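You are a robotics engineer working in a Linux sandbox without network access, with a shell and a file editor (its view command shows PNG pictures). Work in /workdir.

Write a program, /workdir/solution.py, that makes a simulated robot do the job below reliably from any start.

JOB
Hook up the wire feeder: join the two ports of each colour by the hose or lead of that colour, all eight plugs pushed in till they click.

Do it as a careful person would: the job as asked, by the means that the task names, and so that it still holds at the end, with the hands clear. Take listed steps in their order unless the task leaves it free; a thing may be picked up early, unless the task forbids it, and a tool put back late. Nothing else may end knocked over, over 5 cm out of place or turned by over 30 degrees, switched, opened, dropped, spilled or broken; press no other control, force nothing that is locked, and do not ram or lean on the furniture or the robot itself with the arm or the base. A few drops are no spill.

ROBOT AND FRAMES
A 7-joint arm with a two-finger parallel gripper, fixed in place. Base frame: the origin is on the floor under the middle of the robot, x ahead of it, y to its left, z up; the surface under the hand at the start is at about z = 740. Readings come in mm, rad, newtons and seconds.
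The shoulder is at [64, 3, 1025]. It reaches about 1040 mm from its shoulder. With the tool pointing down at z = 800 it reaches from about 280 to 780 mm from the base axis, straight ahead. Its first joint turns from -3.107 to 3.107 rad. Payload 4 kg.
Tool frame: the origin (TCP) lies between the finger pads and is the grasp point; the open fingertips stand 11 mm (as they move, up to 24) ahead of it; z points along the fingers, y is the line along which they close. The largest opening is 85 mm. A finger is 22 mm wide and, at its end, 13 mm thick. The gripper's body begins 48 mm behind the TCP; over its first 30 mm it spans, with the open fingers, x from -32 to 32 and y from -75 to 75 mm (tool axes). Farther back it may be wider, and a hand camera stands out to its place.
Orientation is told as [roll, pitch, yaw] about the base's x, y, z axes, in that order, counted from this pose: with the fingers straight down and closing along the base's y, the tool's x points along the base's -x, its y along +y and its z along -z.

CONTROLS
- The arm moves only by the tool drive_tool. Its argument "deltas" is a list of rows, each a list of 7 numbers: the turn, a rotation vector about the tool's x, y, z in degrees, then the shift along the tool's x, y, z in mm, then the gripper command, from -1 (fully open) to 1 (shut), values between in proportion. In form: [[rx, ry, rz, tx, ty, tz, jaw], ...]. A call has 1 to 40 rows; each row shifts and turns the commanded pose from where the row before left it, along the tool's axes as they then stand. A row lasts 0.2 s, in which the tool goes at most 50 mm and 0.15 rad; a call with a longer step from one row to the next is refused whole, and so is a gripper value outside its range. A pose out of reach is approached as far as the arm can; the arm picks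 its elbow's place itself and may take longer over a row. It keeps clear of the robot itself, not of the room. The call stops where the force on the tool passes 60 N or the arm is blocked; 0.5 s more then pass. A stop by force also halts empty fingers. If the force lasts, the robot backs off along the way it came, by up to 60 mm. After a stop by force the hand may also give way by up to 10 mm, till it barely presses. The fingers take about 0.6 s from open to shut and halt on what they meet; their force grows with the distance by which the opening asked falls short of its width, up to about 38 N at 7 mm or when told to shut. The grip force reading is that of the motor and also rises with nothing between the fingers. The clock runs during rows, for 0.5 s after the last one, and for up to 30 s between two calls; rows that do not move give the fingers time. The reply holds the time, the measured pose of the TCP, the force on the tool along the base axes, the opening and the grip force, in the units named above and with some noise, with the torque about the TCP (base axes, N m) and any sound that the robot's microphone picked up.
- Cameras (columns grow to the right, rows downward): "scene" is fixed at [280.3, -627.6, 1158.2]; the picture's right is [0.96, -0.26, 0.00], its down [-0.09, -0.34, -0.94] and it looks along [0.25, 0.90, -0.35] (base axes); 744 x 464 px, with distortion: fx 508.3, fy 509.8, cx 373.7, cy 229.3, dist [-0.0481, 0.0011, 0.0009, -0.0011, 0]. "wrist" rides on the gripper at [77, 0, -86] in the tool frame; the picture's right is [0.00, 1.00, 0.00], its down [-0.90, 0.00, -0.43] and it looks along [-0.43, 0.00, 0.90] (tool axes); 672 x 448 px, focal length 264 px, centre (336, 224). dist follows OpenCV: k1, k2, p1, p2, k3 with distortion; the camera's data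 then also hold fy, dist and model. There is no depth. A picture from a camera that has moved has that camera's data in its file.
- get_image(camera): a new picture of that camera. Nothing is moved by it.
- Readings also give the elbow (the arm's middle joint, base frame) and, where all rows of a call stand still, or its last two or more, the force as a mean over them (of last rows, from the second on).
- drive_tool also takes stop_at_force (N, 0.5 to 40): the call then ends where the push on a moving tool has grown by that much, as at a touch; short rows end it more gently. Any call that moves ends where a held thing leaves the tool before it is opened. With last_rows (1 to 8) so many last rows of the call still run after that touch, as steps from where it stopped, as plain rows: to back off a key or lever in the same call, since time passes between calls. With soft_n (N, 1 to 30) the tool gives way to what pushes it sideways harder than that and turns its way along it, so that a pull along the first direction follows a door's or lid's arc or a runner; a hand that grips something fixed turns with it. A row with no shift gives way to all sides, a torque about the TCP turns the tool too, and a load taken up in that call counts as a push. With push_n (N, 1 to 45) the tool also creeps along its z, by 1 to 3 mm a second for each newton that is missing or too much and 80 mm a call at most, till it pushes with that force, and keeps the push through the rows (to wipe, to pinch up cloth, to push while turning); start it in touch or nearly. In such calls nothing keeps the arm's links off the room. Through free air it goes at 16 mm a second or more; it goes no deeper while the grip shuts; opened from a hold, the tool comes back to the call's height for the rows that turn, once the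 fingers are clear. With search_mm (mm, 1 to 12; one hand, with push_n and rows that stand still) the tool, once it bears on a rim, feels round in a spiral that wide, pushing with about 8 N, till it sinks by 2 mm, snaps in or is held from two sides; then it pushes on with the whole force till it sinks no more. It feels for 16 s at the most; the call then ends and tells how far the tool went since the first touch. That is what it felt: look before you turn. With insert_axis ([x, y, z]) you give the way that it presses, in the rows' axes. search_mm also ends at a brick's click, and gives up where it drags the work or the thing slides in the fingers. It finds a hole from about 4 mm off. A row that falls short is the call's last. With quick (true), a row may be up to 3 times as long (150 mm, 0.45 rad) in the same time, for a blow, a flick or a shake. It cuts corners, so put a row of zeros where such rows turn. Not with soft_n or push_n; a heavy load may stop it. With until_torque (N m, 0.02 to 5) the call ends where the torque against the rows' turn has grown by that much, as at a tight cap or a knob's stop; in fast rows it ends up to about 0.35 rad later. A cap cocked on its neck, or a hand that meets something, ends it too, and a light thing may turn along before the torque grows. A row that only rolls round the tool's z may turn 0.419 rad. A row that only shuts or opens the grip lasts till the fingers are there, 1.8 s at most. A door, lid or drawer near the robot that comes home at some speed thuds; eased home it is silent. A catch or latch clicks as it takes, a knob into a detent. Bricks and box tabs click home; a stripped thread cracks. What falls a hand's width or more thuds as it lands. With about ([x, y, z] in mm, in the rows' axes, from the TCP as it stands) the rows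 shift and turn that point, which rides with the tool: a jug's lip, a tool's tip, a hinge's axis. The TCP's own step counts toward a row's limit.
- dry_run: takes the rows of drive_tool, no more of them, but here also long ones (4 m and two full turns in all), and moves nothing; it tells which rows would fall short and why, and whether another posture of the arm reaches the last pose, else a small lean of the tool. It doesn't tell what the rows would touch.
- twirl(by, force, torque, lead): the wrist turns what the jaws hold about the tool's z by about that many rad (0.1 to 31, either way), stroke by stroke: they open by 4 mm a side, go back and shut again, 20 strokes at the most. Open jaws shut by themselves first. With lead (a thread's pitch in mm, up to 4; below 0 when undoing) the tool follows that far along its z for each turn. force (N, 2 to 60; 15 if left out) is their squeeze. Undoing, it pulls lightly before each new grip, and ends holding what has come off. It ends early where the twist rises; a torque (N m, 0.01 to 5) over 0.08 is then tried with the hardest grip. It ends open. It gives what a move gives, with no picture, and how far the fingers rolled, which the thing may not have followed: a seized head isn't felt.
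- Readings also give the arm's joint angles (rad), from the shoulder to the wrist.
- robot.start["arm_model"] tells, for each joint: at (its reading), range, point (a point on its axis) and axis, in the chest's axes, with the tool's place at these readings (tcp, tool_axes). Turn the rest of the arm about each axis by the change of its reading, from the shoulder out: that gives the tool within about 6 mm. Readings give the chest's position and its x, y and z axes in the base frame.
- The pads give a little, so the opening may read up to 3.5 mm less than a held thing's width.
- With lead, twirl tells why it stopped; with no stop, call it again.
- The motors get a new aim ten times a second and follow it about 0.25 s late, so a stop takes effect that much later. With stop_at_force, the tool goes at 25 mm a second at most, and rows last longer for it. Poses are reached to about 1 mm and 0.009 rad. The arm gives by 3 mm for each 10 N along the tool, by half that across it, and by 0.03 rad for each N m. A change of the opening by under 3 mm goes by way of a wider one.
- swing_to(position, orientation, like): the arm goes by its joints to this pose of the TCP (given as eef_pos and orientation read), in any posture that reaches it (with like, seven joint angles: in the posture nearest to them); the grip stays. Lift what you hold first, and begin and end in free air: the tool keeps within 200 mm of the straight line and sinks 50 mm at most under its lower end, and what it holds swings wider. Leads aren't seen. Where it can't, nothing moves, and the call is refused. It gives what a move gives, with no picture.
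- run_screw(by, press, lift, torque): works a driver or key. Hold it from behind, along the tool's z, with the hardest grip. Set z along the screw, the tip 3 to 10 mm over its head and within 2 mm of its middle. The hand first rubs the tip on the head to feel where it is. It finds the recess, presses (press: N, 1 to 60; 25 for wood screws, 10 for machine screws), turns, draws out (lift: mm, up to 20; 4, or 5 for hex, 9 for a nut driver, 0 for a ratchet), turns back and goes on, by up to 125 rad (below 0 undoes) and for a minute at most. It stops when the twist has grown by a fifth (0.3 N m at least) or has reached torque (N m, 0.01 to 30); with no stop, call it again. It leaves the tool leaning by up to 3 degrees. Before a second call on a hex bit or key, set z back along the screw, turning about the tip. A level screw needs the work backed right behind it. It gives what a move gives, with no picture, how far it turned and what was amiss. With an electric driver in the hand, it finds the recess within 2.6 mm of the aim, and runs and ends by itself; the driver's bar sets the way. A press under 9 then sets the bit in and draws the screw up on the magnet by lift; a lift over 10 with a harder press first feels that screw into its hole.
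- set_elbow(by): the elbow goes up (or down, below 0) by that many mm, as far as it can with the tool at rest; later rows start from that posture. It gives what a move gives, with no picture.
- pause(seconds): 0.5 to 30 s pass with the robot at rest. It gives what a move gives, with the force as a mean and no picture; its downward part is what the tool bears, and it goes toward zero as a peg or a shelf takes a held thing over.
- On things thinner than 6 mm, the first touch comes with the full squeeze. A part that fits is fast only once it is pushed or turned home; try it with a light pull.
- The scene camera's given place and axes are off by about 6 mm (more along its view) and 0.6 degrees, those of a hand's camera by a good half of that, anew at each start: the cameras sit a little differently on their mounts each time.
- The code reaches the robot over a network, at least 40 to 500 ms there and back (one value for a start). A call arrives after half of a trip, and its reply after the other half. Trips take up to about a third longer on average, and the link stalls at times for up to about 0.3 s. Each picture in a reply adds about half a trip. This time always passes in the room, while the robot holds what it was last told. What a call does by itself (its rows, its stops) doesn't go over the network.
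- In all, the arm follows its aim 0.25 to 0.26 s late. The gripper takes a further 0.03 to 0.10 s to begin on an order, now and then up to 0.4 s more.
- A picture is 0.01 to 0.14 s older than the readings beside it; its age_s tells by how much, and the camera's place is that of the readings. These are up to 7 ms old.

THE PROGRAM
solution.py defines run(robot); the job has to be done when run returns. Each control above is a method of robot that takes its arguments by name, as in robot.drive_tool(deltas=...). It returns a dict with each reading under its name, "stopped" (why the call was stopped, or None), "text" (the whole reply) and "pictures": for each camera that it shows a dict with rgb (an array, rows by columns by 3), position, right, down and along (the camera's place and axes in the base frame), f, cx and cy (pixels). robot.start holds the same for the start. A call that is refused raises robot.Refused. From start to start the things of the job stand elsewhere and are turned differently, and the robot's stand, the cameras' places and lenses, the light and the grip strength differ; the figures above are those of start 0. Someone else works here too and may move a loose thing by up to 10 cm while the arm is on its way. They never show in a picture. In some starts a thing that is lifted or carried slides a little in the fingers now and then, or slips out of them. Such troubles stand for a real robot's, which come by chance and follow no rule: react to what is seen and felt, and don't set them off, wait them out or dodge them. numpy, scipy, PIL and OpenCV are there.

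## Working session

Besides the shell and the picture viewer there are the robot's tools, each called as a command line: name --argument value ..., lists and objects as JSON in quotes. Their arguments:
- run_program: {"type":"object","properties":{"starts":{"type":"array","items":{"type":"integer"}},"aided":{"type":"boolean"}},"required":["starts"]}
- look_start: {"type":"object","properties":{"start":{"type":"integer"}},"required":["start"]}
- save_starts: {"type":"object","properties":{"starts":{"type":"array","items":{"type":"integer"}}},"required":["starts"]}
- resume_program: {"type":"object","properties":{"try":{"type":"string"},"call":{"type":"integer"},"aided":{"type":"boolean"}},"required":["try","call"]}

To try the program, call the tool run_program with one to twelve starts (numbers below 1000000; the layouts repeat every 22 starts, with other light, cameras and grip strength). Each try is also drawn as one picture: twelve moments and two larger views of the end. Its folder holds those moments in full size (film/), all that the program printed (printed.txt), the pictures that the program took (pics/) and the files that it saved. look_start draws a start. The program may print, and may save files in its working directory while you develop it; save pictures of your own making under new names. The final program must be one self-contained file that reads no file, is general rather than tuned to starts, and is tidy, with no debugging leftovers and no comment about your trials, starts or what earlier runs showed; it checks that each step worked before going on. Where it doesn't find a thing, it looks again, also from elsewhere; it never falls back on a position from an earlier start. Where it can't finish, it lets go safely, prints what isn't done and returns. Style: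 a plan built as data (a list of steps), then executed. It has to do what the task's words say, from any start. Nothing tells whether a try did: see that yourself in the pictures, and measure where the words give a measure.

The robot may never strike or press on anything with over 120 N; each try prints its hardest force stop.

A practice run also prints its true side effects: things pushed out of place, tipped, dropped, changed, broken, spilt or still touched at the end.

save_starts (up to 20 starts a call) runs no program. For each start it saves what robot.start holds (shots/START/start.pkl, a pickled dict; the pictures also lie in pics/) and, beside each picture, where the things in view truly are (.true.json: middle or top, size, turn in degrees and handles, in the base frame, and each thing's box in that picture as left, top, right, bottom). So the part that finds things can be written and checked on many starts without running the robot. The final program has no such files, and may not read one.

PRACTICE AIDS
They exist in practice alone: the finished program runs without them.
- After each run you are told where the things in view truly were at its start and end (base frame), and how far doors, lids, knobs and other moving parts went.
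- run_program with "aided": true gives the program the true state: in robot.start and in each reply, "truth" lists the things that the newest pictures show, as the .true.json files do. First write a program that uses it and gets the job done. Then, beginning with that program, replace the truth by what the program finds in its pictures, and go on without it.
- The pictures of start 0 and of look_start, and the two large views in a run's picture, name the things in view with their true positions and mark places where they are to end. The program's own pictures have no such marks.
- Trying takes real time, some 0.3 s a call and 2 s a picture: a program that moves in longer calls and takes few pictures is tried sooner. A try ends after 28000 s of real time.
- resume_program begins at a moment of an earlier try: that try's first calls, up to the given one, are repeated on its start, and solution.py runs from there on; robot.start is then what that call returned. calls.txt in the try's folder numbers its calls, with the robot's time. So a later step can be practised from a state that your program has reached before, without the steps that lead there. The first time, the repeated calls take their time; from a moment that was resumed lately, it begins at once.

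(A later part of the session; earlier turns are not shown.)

```bash
cd /workdir && cat build.sh && cat dev/ed.py && ls src dev | head -100 && cat dev/s.sh dev/ov.sh
```

```text
#!/bin/bash
cd /workdir
if [ "$1" = final ]; then cat src/*.py > solution.py; else cat src/*.py dev/rec.py dev/harness.py $1 > solution.py; fi
python3 -c "import ast;ast.parse(open('solution.py').read())"; date
def sub(f,a,b):
    f='/workdir/'+f; s=open(f).read(); assert s.count(a)==1,(f,a,s.count(a)); open(f,'w').write(s.replace(a,b))
H,A,V,P,G,C,N,J,L=['src/'+n+'.py' for n in '00_head 10_arm 20_view 30_panel 40_plug 50_chart 55_planner 60_job 70_plan'.split()]
dev:
base.py
charts.py
col.py
drops.py
e1.py
e10.py
e11.py
e12.py
e13.py
e14.py
e2.py
e3.py
e4.py
e5.py
e6.py
e7.py
e8.py
e9.py
ed.py
final_041.py
first.pkl
giveup.py
harness.py
kin.py
lay.py
lib.py
mkpkl.py
mkres.py
mo.py
ov.sh
pics.py
pics2.py
q7.py
q8.py
rec.py
res.py
s.sh
slid.py
src_020
src_021
src_022
src_023
src_024
src_027
src_028
src_029
src_030
src_035
src_036
src_040
t1.py
t10.py
t11.py
t12.py
t13.py
t14.py
t15.py
t16.py
t17.py
t17b.py
t18.py
t19.py
t2.py
t20.py
t21.py
t22.py
t23.py
t24.py
t25.py
t26.py
t27.py
t28.py
t29.py
t3.py
t4.py
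t5.py
t6.py
t7.py
t8.py
t9.py
tri.py
x.py

src:
00_head.py
10_arm.py
20_view.py
30_panel.py
40_plug.py
50_chart.py
55_planner.py
60_job.py
70_plan.py
#!/bin/bash
# short story of a try
grep '^\[' runs/$1/log.txt | grep -v -e ' fit ' -e come_down -e 'take ->' -e check_grip -e 'push_home -> (True' -e '] press' -e '] proud' -e ' is in$' -e 'lead: shift' -e 'lead: rake' | sed 's/chart_from -> //; s/, /,/g; s/\.[0-9]*)/)/g' | cut -c1-190 | head -${2:-60} | tail -n +${3:-1}
#!/bin/bash
for d in runs/$1_start*; do f=$d/log.txt; echo "${d#runs/} in=$(grep -c '] plug_in' $f) shift=$(grep -c '] shift' $f) rake=$(grep -c '] rake' $f) snap=$(grep -c 'snap' $f) regrip=$(grep -c '] regrip' $f) reseat=$(grep -c '] reseat' $f) thud=$(grep -c thud $f) proud=$(grep '] proud' $f | tail -8 | awk '{printf "%s ",$5}')"; grep '>>' $f | grep -v 'All eight' | cut -c1-110 | sed 's/^/      /' | head -${2:-8}; done
```

```bash
cd /workdir && sed -n 1,268p solution.py
```

```text
"""Hook up the wire feeder: join the two ports of each colour by the lead of that colour.

Lengths are in mm, angles in degrees and forces in N. Places are in the robot's base frame,
or in the panel's: s along the row of ports, d out from its face, z up from the floor.
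"""
import functools
import itertools
from collections import Counter, namedtuple

import cv2
import numpy as np
from scipy import ndimage
from scipy.optimize import least_squares
from scipy.spatial import KDTree
from scipy.spatial.transform import Rotation

COLOURS = ("red", "green", "blue", "yellow")
UP = np.array([0.0, 0.0, 1.0])

# The equipment. A plug's place is the middle of its coloured barrel.
BENCH_Z = 740.0
PORT_HEIGHT = 40.0
BLOCK_HEIGHT = 86.0
RING_RADIUS = 20.0
BARREL_RADIUS = 9.0
BARREL_HALF = 13.0
BOOT_END = 24.0
NOSE_END = 34.0
HOSE_RADIUS = 3.5
SEATED_D = 21.0
LEAD_LENGTH = {"red": 320.0, "green": 320.0, "blue": 380.0, "yellow": 380.0}


class Trouble(Exception):
    """A step did not work out. It may be tried again after a new look."""


def unit(vector):
    return np.asarray(vector, float) / np.linalg.norm(vector)


def distance(a, b):
    return np.linalg.norm(a - b, axis=-1)


def wrap(angle):
    return (angle + 180.0) % 360.0 - 180.0


def heading(yaw):
    """The level unit vector of a yaw."""
    return np.array([np.cos(np.radians(yaw)), np.sin(np.radians(yaw)), 0.0])


def yaw_of(vector):
    return float(np.degrees(np.arctan2(vector[1], vector[0])))


def at_height(point, z):
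    return np.array([point[0], point[1], z])


def grid(*axes):
    """All points that have their coordinates from these lists."""
    return np.array(list(itertools.product(*axes)), float)


# ---------------------------------------------------------------------------------- the arm

TOOL_DOWN = np.diag([-1.0, 1.0, -1.0])
WIDE_OPEN = 85.0
UPPER_ARM = 421.0
FOREARM = 314.0
WRIST_LENGTH = 309.0
WRIST_REACH = 720.0
INNER_REACH = 300.0
LEAST_BEND = 7.0
WINDING = (-142.0, 195.0)


class Pose(namedtuple("Pose", "at yaw tilt roll", defaults=(0.0,))):
    """A pose of the TCP. The camera trails behind the yaw; a tilt swings the fingers forward, a roll to the left.

    The yaw is not wrapped: it also tells how far the wrist is wound.
    """

    @property
    def axes(self):
        return Rotation.from_euler("yxz", [-self.tilt, self.roll, self.yaw], degrees=True).as_matrix() @ TOOL_DOWN

    def shifted(self, by):
        return self._replace(at=self.at + by)

    def towards(self, other, share):
        return Pose(*(a + (b - a) * share for a, b in zip(self, other)))


def fingertip(width):
    """How far the fingertips stand ahead of the TCP. They swing forward as they close."""
    return float(np.sqrt(57.5 ** 2 - (width / 2 - 5.5) ** 2)) - 33.0


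def lowest_corner(axes, width):
    """How far the fingers reach below the TCP."""
    return float(np.abs(axes[2]) @ [11, width / 2 + 13, fingertip(width)])


@functools.cache
def hand_points(width):
    """Points on the outside of the hand, in the tool's axes, with the fingers that far open."""
    behind = np.arange(2.0, 175.0, 6.0)
    pad = width / 2
    depth = np.interp(behind, [0, 34, 40, 70, 72, 104, 108], [11, 11, 19, 19, 32, 32, 55])
    breadth = np.interp(behind, [0, 34, 48, 58, 92, 108], [pad + 13, pad + 19, pad + 34, pad + 34, 68, 72])
    rims = [[(min(x, 15), y, z), (0, y, z), (x, min(y, pad + 20), z), (x, 0, z)]
            for x, y, z in zip(depth, breadth, fingertip(width) - behind)]
    quarter = np.vstack(rims)
    half = np.vstack([quarter, quarter * [-1, 1, 1], grid((60, 85, 110), (0, 25), (-75, -100, -125))])
    return np.vstack([half, half * [1, -1, 1]])


class Arm:
    """Turns poses into rows for drive_tool and keeps the newest readings."""

    def __init__(self, robot):
        self.robot = robot
        self.width = WIDE_OPEN
        self.yaw = 0.0
        self.shoulder = np.add(robot.start["chest position"], robot.start["arm_model"]["point"][0]) * [1, 1, 0]
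        self.shoulder[2] = robot.start["chest position"][2]
        self.note(robot.start)

    def note(self, reply, aim=None):
        """Takes in a reply; aim is the pose that the call was to end at."""
        self.reply = reply
        self.at = np.array(reply["eef_pos"], float)
        turn = Rotation.from_euler("xyz", reply["orientation"])
        self.axes = turn.as_matrix() @ TOOL_DOWN
        pitch, self.roll, yaw = turn.as_euler("yxz", degrees=True)
        near = self.yaw if aim is None else aim.yaw
        self.yaw, self.tilt = near + wrap(yaw - near), -pitch
        self.aim_at, self.aim_axes = self.at, self.axes
        if aim is not None and not reply["stopped"] and np.linalg.norm(aim.at - self.at) < 10:
            # The commanded pose cannot be read: it lies between the one asked and the one reached.
            half = Rotation.from_matrix(aim.axes @ self.axes.T).as_rotvec() / 2
            self.aim_at = (aim.at + self.at) / 2
            self.aim_axes = Rotation.from_rotvec(half).as_matrix() @ self.axes
        return reply

    @property
    def pose(self):
        return Pose(self.at, self.yaw, self.tilt, self.roll)

    @property
    def opening(self):
        return self.reply["opening"]

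    @property
    def force(self):
        return np.array(self.reply.get("mean force", self.reply["force"]), float)

    @property
    def clicked(self):
        return any(sound in str(self.reply.get("heard")) for sound in ("snap", "click"))

    @property
    def holds(self):
        return self.width == 0.0 and self.opening > 1.5

    @property
    def jaw(self):
        return 1.0 - 2.0 * self.width / WIDE_OPEN

    def reaches(self, pose):
        """Tells whether the wrist gets there, can be wound that far, and stays bent so that it does not flip."""
        fingers = pose.axes[:, 2]
        wrist = pose.at - WRIST_LENGTH * fingers - self.shoulder
        span = np.linalg.norm(wrist)
        if span > WRIST_REACH or np.hypot(*pose.at[:2]) < INNER_REACH:
            return False
        forearm = np.arccos(min(1.0, (span ** 2 + FOREARM ** 2 - UPPER_ARM ** 2) / (2 * span * FOREARM)))
        return (np.degrees(np.arccos(fingers @ wrist / span) - forearm) > LEAST_BEND
                and WINDING[0] < pose.yaw - yaw_of(pose.at - self.shoulder) < WINDING[1])

    @property
    def turned_over(self):
        return self.reply["joint angles"][5] < 0

    def wound(self, at, yaw):
        """A yaw as the wrist has to be wound for it at a place."""
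        middle = yaw_of(at - self.shoulder) + np.mean(WINDING)
        return middle + wrap(yaw - middle)

    def still(self, count=1):
        return [[0.0] * 6 + [self.jaw]] * count

    def rows(self, poses):
        at, axes, rows = self.aim_at, self.aim_axes, []
        for pose in poses:
            turn = Rotation.from_matrix(axes.T @ pose.axes).as_rotvec(degrees=True)
            rows.append([float(value) for value in (*turn, *(axes.T @ (pose.at - at)), self.jaw)])
            at, axes = pose.at, pose.axes
        return rows

    def between(self, way, step, turn):
        """The poses of a way, one for each row."""
        poses, last = [], self.pose
        for pose in way:
            turned = np.linalg.norm(np.subtract(pose[1:], last[1:]))
            count = int(max(np.linalg.norm(pose.at - last.at) / step, turned / turn)) + 1
            poses += [last.towards(pose, (index + 1) / count) for index in range(count)]
            last = pose
        return poses

    def move(self, *way, step=38.0, turn=6.5, guard=None):
        """Goes along the poses. With guard it stops at that much force. Tells whether it arrived."""
        poses = self.between(way, step, turn)
        options = {"stop_at_force": guard} if guard else {}
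        while poses:
            count = max(1, sum(abs(pose.yaw - self.yaw) < 170 for pose in poses[:39]))
            part, poses = poses[:count], poses[count:]
            self.note(self.robot.drive_tool(deltas=self.rows(part) + self.still(), **options), part[-1])
            if self.reply["stopped"] or np.linalg.norm(self.at - part[-1].at) > 15:
                return False
        return True

    def go(self, *way, **options):
        """A move that has to arrive."""
        if not self.move(*way, **options):
            raise Trouble("the arm was stopped on its way" if self.reply["stopped"] else "the arm fell short")

    def settle(self, pose):
        """Takes up what is left of the way to a pose."""
        for _ in range(3):
            if distance(self.at, pose.at) > 0.7:
                self.go(pose)

    def grip(self, width):
        self.width = width
        self.note(self.robot.drive_tool(deltas=self.still()))

    def slide(self, pose, width):
        """Opens that far, goes to a pose and shuts again, in one call: what was held has no time to drift."""
        self.width = width
        rows = self.still() + self.rows(self.between([pose], 4.0, 5.0)) + self.still()
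        self.width = 0.0
        self.note(self.robot.drive_tool(deltas=rows + self.still()), pose)

    def swing(self, pose, like):
        orientation = Rotation.from_matrix(pose.axes @ TOOL_DOWN).as_euler("xyz")
        self.yaw = pose.yaw
        self.note(self.robot.swing_to(position=pose.at.tolist(), orientation=orientation.tolist(), like=like))


# The hand camera has to trail the fingers, and there the wrist's last joint is at its stop
# unless the wrist is turned over. That is done from a pose with the wrist nearly straight.
STRAIGHT_WRIST = (Pose(np.array([560.0, 100.0, 1170.0]), 10.0, 57.0), [0.8, -0.15, 0.55, 2.0, 0.55, 0.28, 2.55])
HOME = (Pose(np.array([480.0, 200.0, 1050.0]), 10.0, 10.0), [-0.23, 0.45, -1.07, 1.53, -2.6, -1.27, -0.73])


# ------------------------------------------------------------------------------ the pictures

# For each colour: the middle and half width of its hues, and its least saturation.
HUES = {"red": (0, 18, 0.42), "green": (137, 27, 0.38), "blue": (221, 16, 0.50), "yellow": (53, 13, 0.54)}
# For each colour: a mix of red, green and blue that is high on it and low on all that is near it.
CONTRAST = {"red": (1.0, -1.0, 0.0), "green": (-1.0, 1.0, 0.0), "blue": (-0.5, -0.5, 1.0), "yellow": (0.5, 0.7, -1.5)}
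FINGER_DEPTH = 115.0
```

```bash
cd /workdir && sed -n 1120,1580p solution.py
```

```text
RESCUES_PER_LEAD = 3


def good_grip(plug):
    """The pose in which the fingers have a level plug deep between them and stay off the panel as it goes in."""
    pose = Pose(plug.at, plug.yaw, TILTS[0])
    return pose.shifted(-pose.axes @ GOOD_GRIP)


class Job:
    """The steps of the job, and what the robot knows so far."""

    def __init__(self, robot):
        self.robot, self.arm = robot, Arm(robot)
        self.mount = np.zeros(7)
        self.panel = self.planner = self.held = self.order = None
        self.views, self.tried = [], []
        self.searches, self.rescues = 0, Counter()

    # Looking and getting about.

    def look(self):
        return View(self.robot.get_image(camera="wrist")["pictures"]["wrist"], self.mount, self.arm.opening)

    def look_from(self, s, d, height, yaw, tilt):
        """Looks with the camera at that place before the panel, or as near to it as the arm reaches."""
        pose = Pose(self.panel.place(s, d, self.panel.bench_z + height), self.panel.yaw + yaw, tilt)
        pose = pose.shifted(-pose.axes @ CAMERA_AT)
        while not self.arm.reaches(pose) and distance(pose.at, HOME[0].at) > 50:
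            pose = pose.shifted(10 * unit(HOME[0].at - pose.at))
        self.turn_wrist_over()
        self.travel(pose)
        return self.look()

    def look_along(self, stations):
        """Looks from a row of stations, beginning at its nearer end."""
        self.rise()
        self.arm.width = WIDE_OPEN
        return [self.look_from(*station) for station in sorted(stations, reverse=bool(self.panel.s(self.arm.at) > 0))]

    def travel(self, goal):
        """Takes the empty hand to a pose, over the leads and clear of the machines."""
        panel, arm = self.panel, self.arm
        start = arm.pose
        lowest = min(start.at[2], goal.at[2])
        if lowest > panel.bench_z + 70 and all(panel.clearance(start.towards(goal, share), arm.width) > 12
                                               for share in np.linspace(0, 1, 12)):
            return arm.go(goal)
        way = []
        for pose in (start, goal):
            over = pose._replace(at=at_height(pose.at, max(pose.at[2], panel.bench_z + 130)))
            out = over.shifted(-max(0.0, 120 - panel.d(over.at)) * panel.inward)
            while not arm.reaches(out._replace(yaw=arm.wound(out.at, out.yaw))) and distance(out.at, HOME[0].at) > 250:
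                out = out.shifted(10 * unit((HOME[0].at - out.at) * [1, 1, 0]))
            way.append((over if arm.reaches(over) else out, out))
        return arm.go(way[0][0], way[0][1], way[1][1], way[1][0], goal)

    def rise(self):
        """Lifts the hand out of what is on the bench, giving way to a hose that it hooks, and away from the panel."""
        arm, panel = self.arm, self.panel
        height = panel.bench_z + 100
        for _ in range(6):
            if arm.at[2] > height - 5 or arm.move(arm.pose._replace(at=at_height(arm.at, height)), step=5, guard=SNAG):
                break
            arm.move(arm.pose.shifted(15 * unit(arm.force + 0.01 * UP)), step=5, guard=SNAG)
        if arm.at[2] < height + 25 or panel.d(arm.at) < 80:
            up = arm.pose._replace(at=at_height(arm.at, max(arm.at[2], height)))
            arm.move(up, up.shifted(35 * UP - max(0.0, 100 - panel.d(up.at)) * panel.inward))

    def survey(self):
        """Charts the bench anew, unless nothing has been touched since the last time."""
        if self.planner is None:
            self.views = []
            self.chart_from(BENCH_VIEWS)
        return self.planner

    def chart_from(self, stations):
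        self.views += self.look_along(stations)
        self.check_ports(self.views)
        self.planner = Planner(self.arm, Chart(self.panel, self.views), self.tried)

    def check_ports(self, views):
        """Notes the plugs that have come out of their ports, and those that have stayed in after a failed push."""
        for port in self.panel.ports:
            if has_plug(views, self.panel, port) != port.taken:
                port.taken, self.planner = not port.taken, None
                print("A %s plug is %s its port." % (port.colour, "in" if port.taken else "out of"))

    # Gripping and carrying.

    def come_down(self, grip):
        """Lowers the fingers to a grip till they touch. Gives how far above the bench they stopped."""
        arm, pose = self.arm, grip.pose
        self.planner = None
        arm.go(pose.shifted(32 * UP), step=25)
        arm.settle(pose.shifted(32 * UP))
        if arm.move(pose.shifted(9 * UP), step=5, guard=4):
            arm.move(pose.shifted(-6 * UP), step=1.5, guard=2.5)
        return arm.at[2] - pose.at[2]

    def close(self):
        """Shuts the fingers, with room under them for their swing."""
        arm = self.arm
        swing = lowest_corner(arm.axes, 2 * BARREL_RADIUS) - lowest_corner(arm.axes, arm.width)
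        if swing > 1.0:
            arm.go(arm.pose.shifted(arm.axes[:, 2] * swing / arm.axes[2, 2]))
        arm.grip(0.0)

    def measure(self, plug):
        """Looks at a loose plug from one side and then from above. Gives it, and a grip on it."""
        arm, planner, lying = self.arm, self.planner, self.planner.chart.z
        grip = planner.plug_grip(plug)[0]
        sides = [grip.pose.shifted(HOVER + 40 * UP + side * 70 * heading(plug.yaw + 90)) for side in (-1, 1)]
        arm.width = grip.width
        self.travel(max(sides, key=lambda pose: (self.panel.clearance(pose, grip.width) > 10,
                                                 -distance(pose.at, arm.shoulder))))
        views = [self.look()]
        plug, share = fit_plug(views, plug, np.array([8.0, 8.0, 1.0, 12.0, 4.0]))
        if share > 0.4:
            grip = planner.plug_grip(plug)[0] or grip
            arm.width = grip.width
            arm.go(grip.pose.shifted(HOVER))
            guess, start = plug._replace(at=at_height(plug.at, lying), pitch=0.0), [0, 0, plug.at[2] - lying, 0, 0]
            views.append(self.look())
            plug, share = fit_plug(views, guess, np.array([8.0, 8.0, 4.0, 12.0, 8.0]), start)
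        if plug.at[2] < lying + 1.5 and abs(plug.pitch) < 3.5:
            plug = plug._replace(at=at_height(plug.at, lying), pitch=0.0)
        grip = planner.plug_grip(plug)[0]
        if share < 0.6 or not (grip and points_true(views[-1], plug) and planner.winds_true(plug)):
            raise Trouble("the %s plug does not lie as it was charted" % plug.colour)
        arm.width = grip.width
        return plug, grip

    def hold(self, plug):
        """Checks that the fingers have shut on a plug, which they push to their middle, and notes how it lies."""
        arm = self.arm
        offset, across = (plug.at - arm.at) @ arm.axes, heading(arm.yaw + 90) @ arm.axes
        self.held = Plug(plug.colour, offset - across * offset[1] / across[1], 0.0, plug.pitch - arm.tilt)
        if abs(arm.opening - 2 * BARREL_RADIUS) > 2.0:
            raise Trouble("the fingers do not hold the %s plug by its barrel" % plug.colour)

    def regrip(self, plug):
        """Grips a plug anew, and well, while the bench or its port bears it."""
        self.arm.slide(good_grip(plug), LOOSE_OPENING)
        self.hold(plug)

    def grip_anew(self, planner):
        """Sets the held plug down on the bare bench and grips it well. Tells whether there was a place for that."""
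        arm, plug = self.arm, self.in_hand()
        at = planner.bare_place(plug, self.holding(plug.at, plug.yaw))
        if at is None:
            return False
        there = self.holding(at, plug.yaw)
        self.carry(arm.pose.shifted(12 * UP), there.shifted(12 * UP))
        arm.move(there, step=2.0, guard=4)
        self.regrip(self.in_hand()._replace(pitch=0.0))
        return True

    def take(self, plug):
        """Grips a loose plug. If only the fingertips get hold of it, it is gripped anew."""
        arm, planner = self.arm, self.planner
        plug, grip = self.measure(plug)
        if self.come_down(grip) > 9 + plug.at[2] - planner.chart.z:
            raise Trouble("something is under the fingers beside the %s plug" % plug.colour)
        self.close()
        self.hold(plug)
        if self.held.at[2] > MOST_DOWN or arm.tilt > STEEPEST_GOOD_TILT:
            self.grip_anew(planner)

    def in_hand(self):
        """The held plug in the base frame. It is kept in the tool's axes, with its pitch less the tool's tilt."""
        arm, held = self.arm, self.held
        return Plug(held.colour, arm.at + arm.axes @ held.at, arm.yaw, held.pitch + arm.tilt)

    def check_grip(self):
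        """Looks at how the plug sits in the fingers now, for it may have slid. Tells whether it can go in like that."""
        arm, view, guess, fits = self.arm, self.look(), self.in_hand(), []
        for pitch, slide in grid((0, -20, 20), (0, -6, 6, -12, 12, -18, -24)):
            fits.append(fit_plug([view], guess, np.array([4.0, 0.5, 1.5, 1.5, 12.0]), [slide, 0, 0, 0, pitch]))
            if fits[-1][1] > 0.8:
                break
        plug, share = max(fits, key=lambda fit: fit[1])
        if share < 0.55 or not arm.holds:
            raise Trouble("the %s plug is not seen between the fingers" % plug.colour)
        self.held = Plug(plug.colour, (plug.at - arm.at) @ arm.axes * [1, 0, 1], 0.0, plug.pitch - arm.tilt)
        askew = abs(self.held.pitch + self.holding(plug.at, plug.yaw).tilt)
        return abs(arm.opening - 2 * BARREL_RADIUS) < 2.0 and self.held.at[0] < BARREL_HALF - 2 and askew < 6

    def holding(self, at, yaw, pitch=0.0):
        """The pose that has the held plug at a place, as near to that pitch as the hand may lean."""
        pose = Pose(at, yaw, float(np.clip(pitch - self.held.pitch, 2.0, 36.0)))
        return pose.shifted(-pose.axes @ self.held.at)

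    def carry(self, *way):
        """Goes slowly along the poses. If the hand or the lead snags, it goes back the way it came."""
        arm, options = self.arm, {"step": 5.0, "turn": 3.0, "guard": SNAG}
        poses, held = [arm.pose, *arm.between(way, 4.5, 2.7)], arm.holds
        arrived = arm.move(*way, **options)
        if held and not arm.holds:
            raise Trouble("the lead has slipped out of the fingers")
        if not arrived:
            passed = int(np.argmin([distance(pose.at, arm.at) + abs(pose.yaw - arm.yaw) for pose in poses]))
            arm.move(*poses[passed::-1], **options)
            raise Trouble("the hand or the lead has snagged")

    def let_go(self):
        """Sets down whatever the fingers hold, opens them and lifts them clear."""
        arm, panel = self.arm, self.panel
        self.held = self.planner = None
        if panel is None:
            return
        if arm.holds:
            if arm.at[2] > panel.bench_z + 45 and panel.d(arm.at) < 90:
                arm.move(arm.pose.shifted((panel.d(arm.at) - 90) * panel.inward), step=5, guard=SNAG)
            arm.move(arm.pose._replace(at=at_height(arm.at, panel.bench_z + 20)), step=4, guard=3)
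        if arm.width == 0.0:
            arm.grip(PLUG_OPENING)
        self.rise()

    # The moves.

    def short(self):
        """How far the held plug is from being seated."""
        return self.panel.d(self.in_hand().at) - SEATED_D

    def ease(self):
        """Gives way to the force on the hand, by as much as the arm is sprung."""
        for _ in range(3):
            if np.linalg.norm(self.arm.force) > 5:
                self.arm.move(self.arm.pose.shifted(0.2 * self.arm.force))

    def press(self):
        """Pushes the held plug on till it bottoms in its port. Tells whether it clicked."""
        self.arm.move(self.arm.pose.shifted((self.short() + 16) * self.panel.inward), step=1.5, guard=24)
        clicked = self.arm.clicked
        self.ease()
        return clicked

    def push_home(self, port):
        """Pushes the held plug into a port. Tells whether it clicked or bears a pull; if not, it is drawn back."""
        arm, panel, inward = self.arm, self.panel, self.panel.inward
        seat = self.holding(seated_plug(panel, port).at, panel.yaw)
        if self.short() > 18:
            self.carry(seat.shifted(-23 * inward))
            arm.settle(seat.shifted(-23 * inward))
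        arm.move(seat.shifted(7 * inward), step=2.0, guard=6)
        if not arm.clicked and self.short() > 9:
            arm.note(self.robot.drive_tool(deltas=arm.still(3), push_n=20, search_mm=4,
                                           insert_axis=(inward @ arm.axes).tolist()))
        port.clicked = arm.clicked
        if self.short() < 9:
            if self.held.at[0] > MOST_BACK:
                self.ease()
                self.regrip(seated_plug(panel, port, self.short()))
            port.clicked |= self.press()
        if self.short() < 2.5 and (port.clicked or not arm.move(arm.pose.shifted(-8 * inward), step=0.8, guard=9)):
            return True
        self.ease()
        arm.move(arm.pose.shifted((self.short() - 32) * inward), step=4, guard=15)
        return False

    def release(self):
        self.held = None
        self.arm.grip(PLUG_OPENING)
        self.rise()

    def way_to(self, port):
        """The way of the held plug to a port. It turns late, so that the other end of its lead is not swung far out.

        Where there is room, the first plug of a lead goes low and nose up: the bench then brakes its hose.
        """
        arm, panel, here, s = self.arm, self.panel, self.in_hand().at, self.panel.s(port.at)

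        def way(height, d, pitch=0.0):
            z, slant = panel.bench_z + height, panel.yaw + np.clip(arm.yaw - panel.yaw, -65, 65)
            return [self.holding(panel.place(panel.s(here), max(panel.d(here), 75), z), arm.yaw),
                    self.holding(panel.place(s, d + 20, z), slant, pitch),
                    self.holding(panel.place(s, d, z), panel.yaw, pitch),
                    self.holding(port.at - min(d, 55) * panel.inward, panel.yaw)]

        def is_free(poses):
            between = arm.between(poses, 10, 6)
            return (all(panel.clearance(pose, 2 * BARREL_RADIUS) > 8 for pose in poses)
                    and all(arm.reaches(pose) and panel.hose_gap(pose.at) > 25 for pose in between))

        seated = [other for other in panel.ports if other.taken]
        if all(other.colour != port.colour and distance(other.at, port.at) > 90 for other in seated):
            for pitch in (15.0, 10.0, 5.0, 0.0):
                if is_free(way(LOW_HEIGHT, 50, pitch)):
                    return way(LOW_HEIGHT, 50, pitch)
        low, high = sorted((panel.s(here), s))
        crossing = any(other.colour != port.colour and low - 20 < panel.s(other.at) < high + 20 for other in seated)
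        return way(CROSSING_HEIGHT if crossing else CARRY_HEIGHT, 65)

    def plug_in(self, plug, port):
        """Takes a plug to a port and pushes it in. If it has slid too far on the way, it is gripped anew."""
        planner = self.planner
        self.take(plug)
        self.carry(self.arm.pose.shifted(12 * UP), *self.way_to(port))
        for _ in range(4):
            if not self.check_grip():
                if not self.grip_anew(planner):
                    raise Trouble("the %s plug does not sit well in the fingers" % port.colour)
                self.carry(self.arm.pose.shifted(12 * UP), *self.way_to(port))
            elif self.push_home(port):
                port.taken = True
                self.release()
                if not port.clicked:
                    self.inspect()
                return
        raise Trouble("the %s plug does not go in" % port.colour)

    def reseat(self, port, proud):
        """Pushes home a plug that stands proud of its port. If it jams, it is eased back and pushed again."""
        plug = seated_plug(self.panel, port, proud)
        self.planner, self.arm.width = None, PLUG_OPENING
        self.travel(good_grip(plug).shifted(HOVER))
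        self.carry(good_grip(plug))
        self.close()
        self.hold(plug)
        if not self.press() and self.short() > 2.5:
            self.arm.move(self.arm.pose.shifted(-4 * self.panel.inward), step=1.5, guard=15)
            self.press()
        self.release()

    def shift(self, colour, spot, grip, there):
        """Takes a hose between the fingers, carries it to another place and lays it down.

        A plug that is out of sight may hang over the bench's edge: then it is lifted as high as a seated plug lets it.
        """
        arm, panel = self.arm, self.panel
        tethers = [(port.at - spot.at) * [1, 1, 0] for port in panel.ports_of(colour, [True])]
        highest = np.interp(min(map(np.linalg.norm, tethers), default=np.inf), (170, 245), SHIFT_HEIGHTS)
        lift = (SHIFT_HEIGHTS[0] if self.planner.chart.plugs[colour] else highest) * UP
        arm.width = grip.width
        self.travel(grip.pose.shifted(HOVER))
        spots = Chart(panel, [self.look()]).spots(colour)
        near = min(spots, key=lambda other: distance(other.at, spot.at), default=None)
        if near is None or distance(near.at, spot.at) > 25:
            raise Trouble("the %s hose does not lie as it was charted" % colour)
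        across = heading(grip.pose.yaw + 90)
        if self.come_down(grip._replace(pose=grip.pose.shifted((near.at - spot.at) @ across * across))) > 5:
            raise Trouble("something is under the fingers beside the %s hose" % colour)
        self.close()
        if not 2.5 < arm.opening < 10:
            raise Trouble("the fingers do not hold the %s hose" % colour)
        slack = 0.2 * lift[2] * sum(map(unit, tethers))
        self.carry(arm.pose.shifted(lift + slack), there.shifted(lift), there.shifted(12 * UP))
        self.let_go()

    def rake(self, at, grip):
        """Puts the shut fingers behind a lead and draws it out from the panel."""
        arm, panel = self.arm, self.panel
        arm.width = grip.width
        self.travel(grip.pose.shifted(HOVER - 15 * panel.inward))
        if self.come_down(grip) > 5:
            raise Trouble("the fingers have no room behind the lead")
        start = arm.pose.shifted(1.2 * UP)
        self.carry(start, start.shifted(-max(50.0, 95 - panel.d(at)) * panel.inward))
        arm.go(arm.pose.shifted(12 * panel.inward + 10 * UP))
        self.rise()

    def make(self, move):
        """Makes a move, and notes where it was tried or, if it has laid a lead down, where to."""
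        self.tried.append((move.action, move.at))
        getattr(self, move.action)(*move.arguments)
        if move.goal is not None:
            self.tried[-1] = ("lay", move.goal)

    def keep_on_bench(self):
        """Sees to the loose leads that the others have pushed to the bench's edge."""
        for colour in COLOURS:
            move = self.rescues[colour] < RESCUES_PER_LEAD and self.survey().rescue(colour)
            if move:
                self.rescues[colour] += 1
                self.make(move)

    # The steps.

    def turn_wrist_over(self):
        """Turns the wrist over: at the start, and whenever it has flipped back on a way."""
        arm = self.arm
        if not arm.turned_over:
            if self.panel:
                self.rise()
                arm.move(arm.pose._replace(at=HOME[0].at))
            arm.swing(*STRAIGHT_WRIST)
            arm.swing(*HOME)

    def find_ports(self):
        """Finds the row of ports from afar, then measures it and the camera's mount from near by."""
        views, panel, aside = [], None, 25.0 * self.searches * (-1) ** self.searches
        self.mount, self.searches = np.zeros(7), self.searches + 1
        self.turn_wrist_over()
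        for azimuth in (25, -15, 65, -55, 105):
            self.arm.go(Pose(at_height(460 * heading(azimuth), BENCH_Z + 270), azimuth - 5.0, 20.0))
            views.append(self.look())
            panel = row_of(views)
            if panel and len(panel.ports) >= 6:
                break
        if not panel:
            raise Trouble("the ports are not in sight")
        self.panel, mount = panel, self.mount
        views += [self.look_from(s + aside, *rest) for s, *rest in PORT_VIEWS]
        for reaches in ((9.0, 5.0), (7.0, 4.0, 2.5)):
            panel, mount, misfit = calibrate(views, row_of(views) or panel, mount, reaches)
        if sorted(port.colour for port in panel.ports) != sorted(2 * COLOURS) or misfit > 0.6:
            raise Trouble("two ports of each colour are not clear in the pictures")
        self.panel, self.mount = panel, mount

    def rank_leads(self):
        self.order = self.survey().ranking()

    def clear_of_panel(self, colour):
        """Draws a lead out from the panel if it has to be, while no plugs stand in the way."""
        for _ in range(MOVES_PER_TRY):
            planner = self.survey()
            plugs = planner.chart.plugs[colour]
            if not plugs or any(planner.plug_grips(plug) for plug in plugs):
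                return
            move = planner.next_move(colour)
            if not move:
                return
            self.make(move)

    def connect(self, colour):
        """Sees to it that both plugs of a lead are in their ports."""
        for _ in range(MOVES_PER_TRY):
            if not self.panel.ports_of(colour, [False]):
                return
            self.keep_on_bench()
            move = self.survey().catch_up(self.order[:self.order.index(colour)]) or self.planner.next_move(colour)
            if not move:
                self.chart_from(OUTER_VIEWS)
                move = self.planner.next_move(colour)
            if not move:
                raise Trouble("there is no place to take hold of the %s lead" % colour)
            self.make(move)
        if self.panel.ports_of(colour, [False]):
            raise Trouble("the %s lead does not come to lie where its plug can be gripped" % colour)

    def inspect(self):
        """Looks whether each plug is still fully in, and pushes home those that stand proud."""
        panel, views = self.panel, self.look_along(SEAT_VIEWS)
        self.check_ports(views)
        proud = {port: stands_proud(views, panel, port) for port in panel.ports if port.taken}
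        for port in proud:
            if proud[port] > 1.0:
                self.reseat(port, proud[port])
        if max(proud.values(), default=0.0) > 2.0:
            raise Trouble("a plug stood proud of its port")

    def park(self):
        self.rise()
        self.travel(HOME[0])


# ---------------------------------------------------------------------------------- the plan

Step = namedtuple("Step", "action arguments tries", defaults=((), 4))
ROUNDS = 3
```

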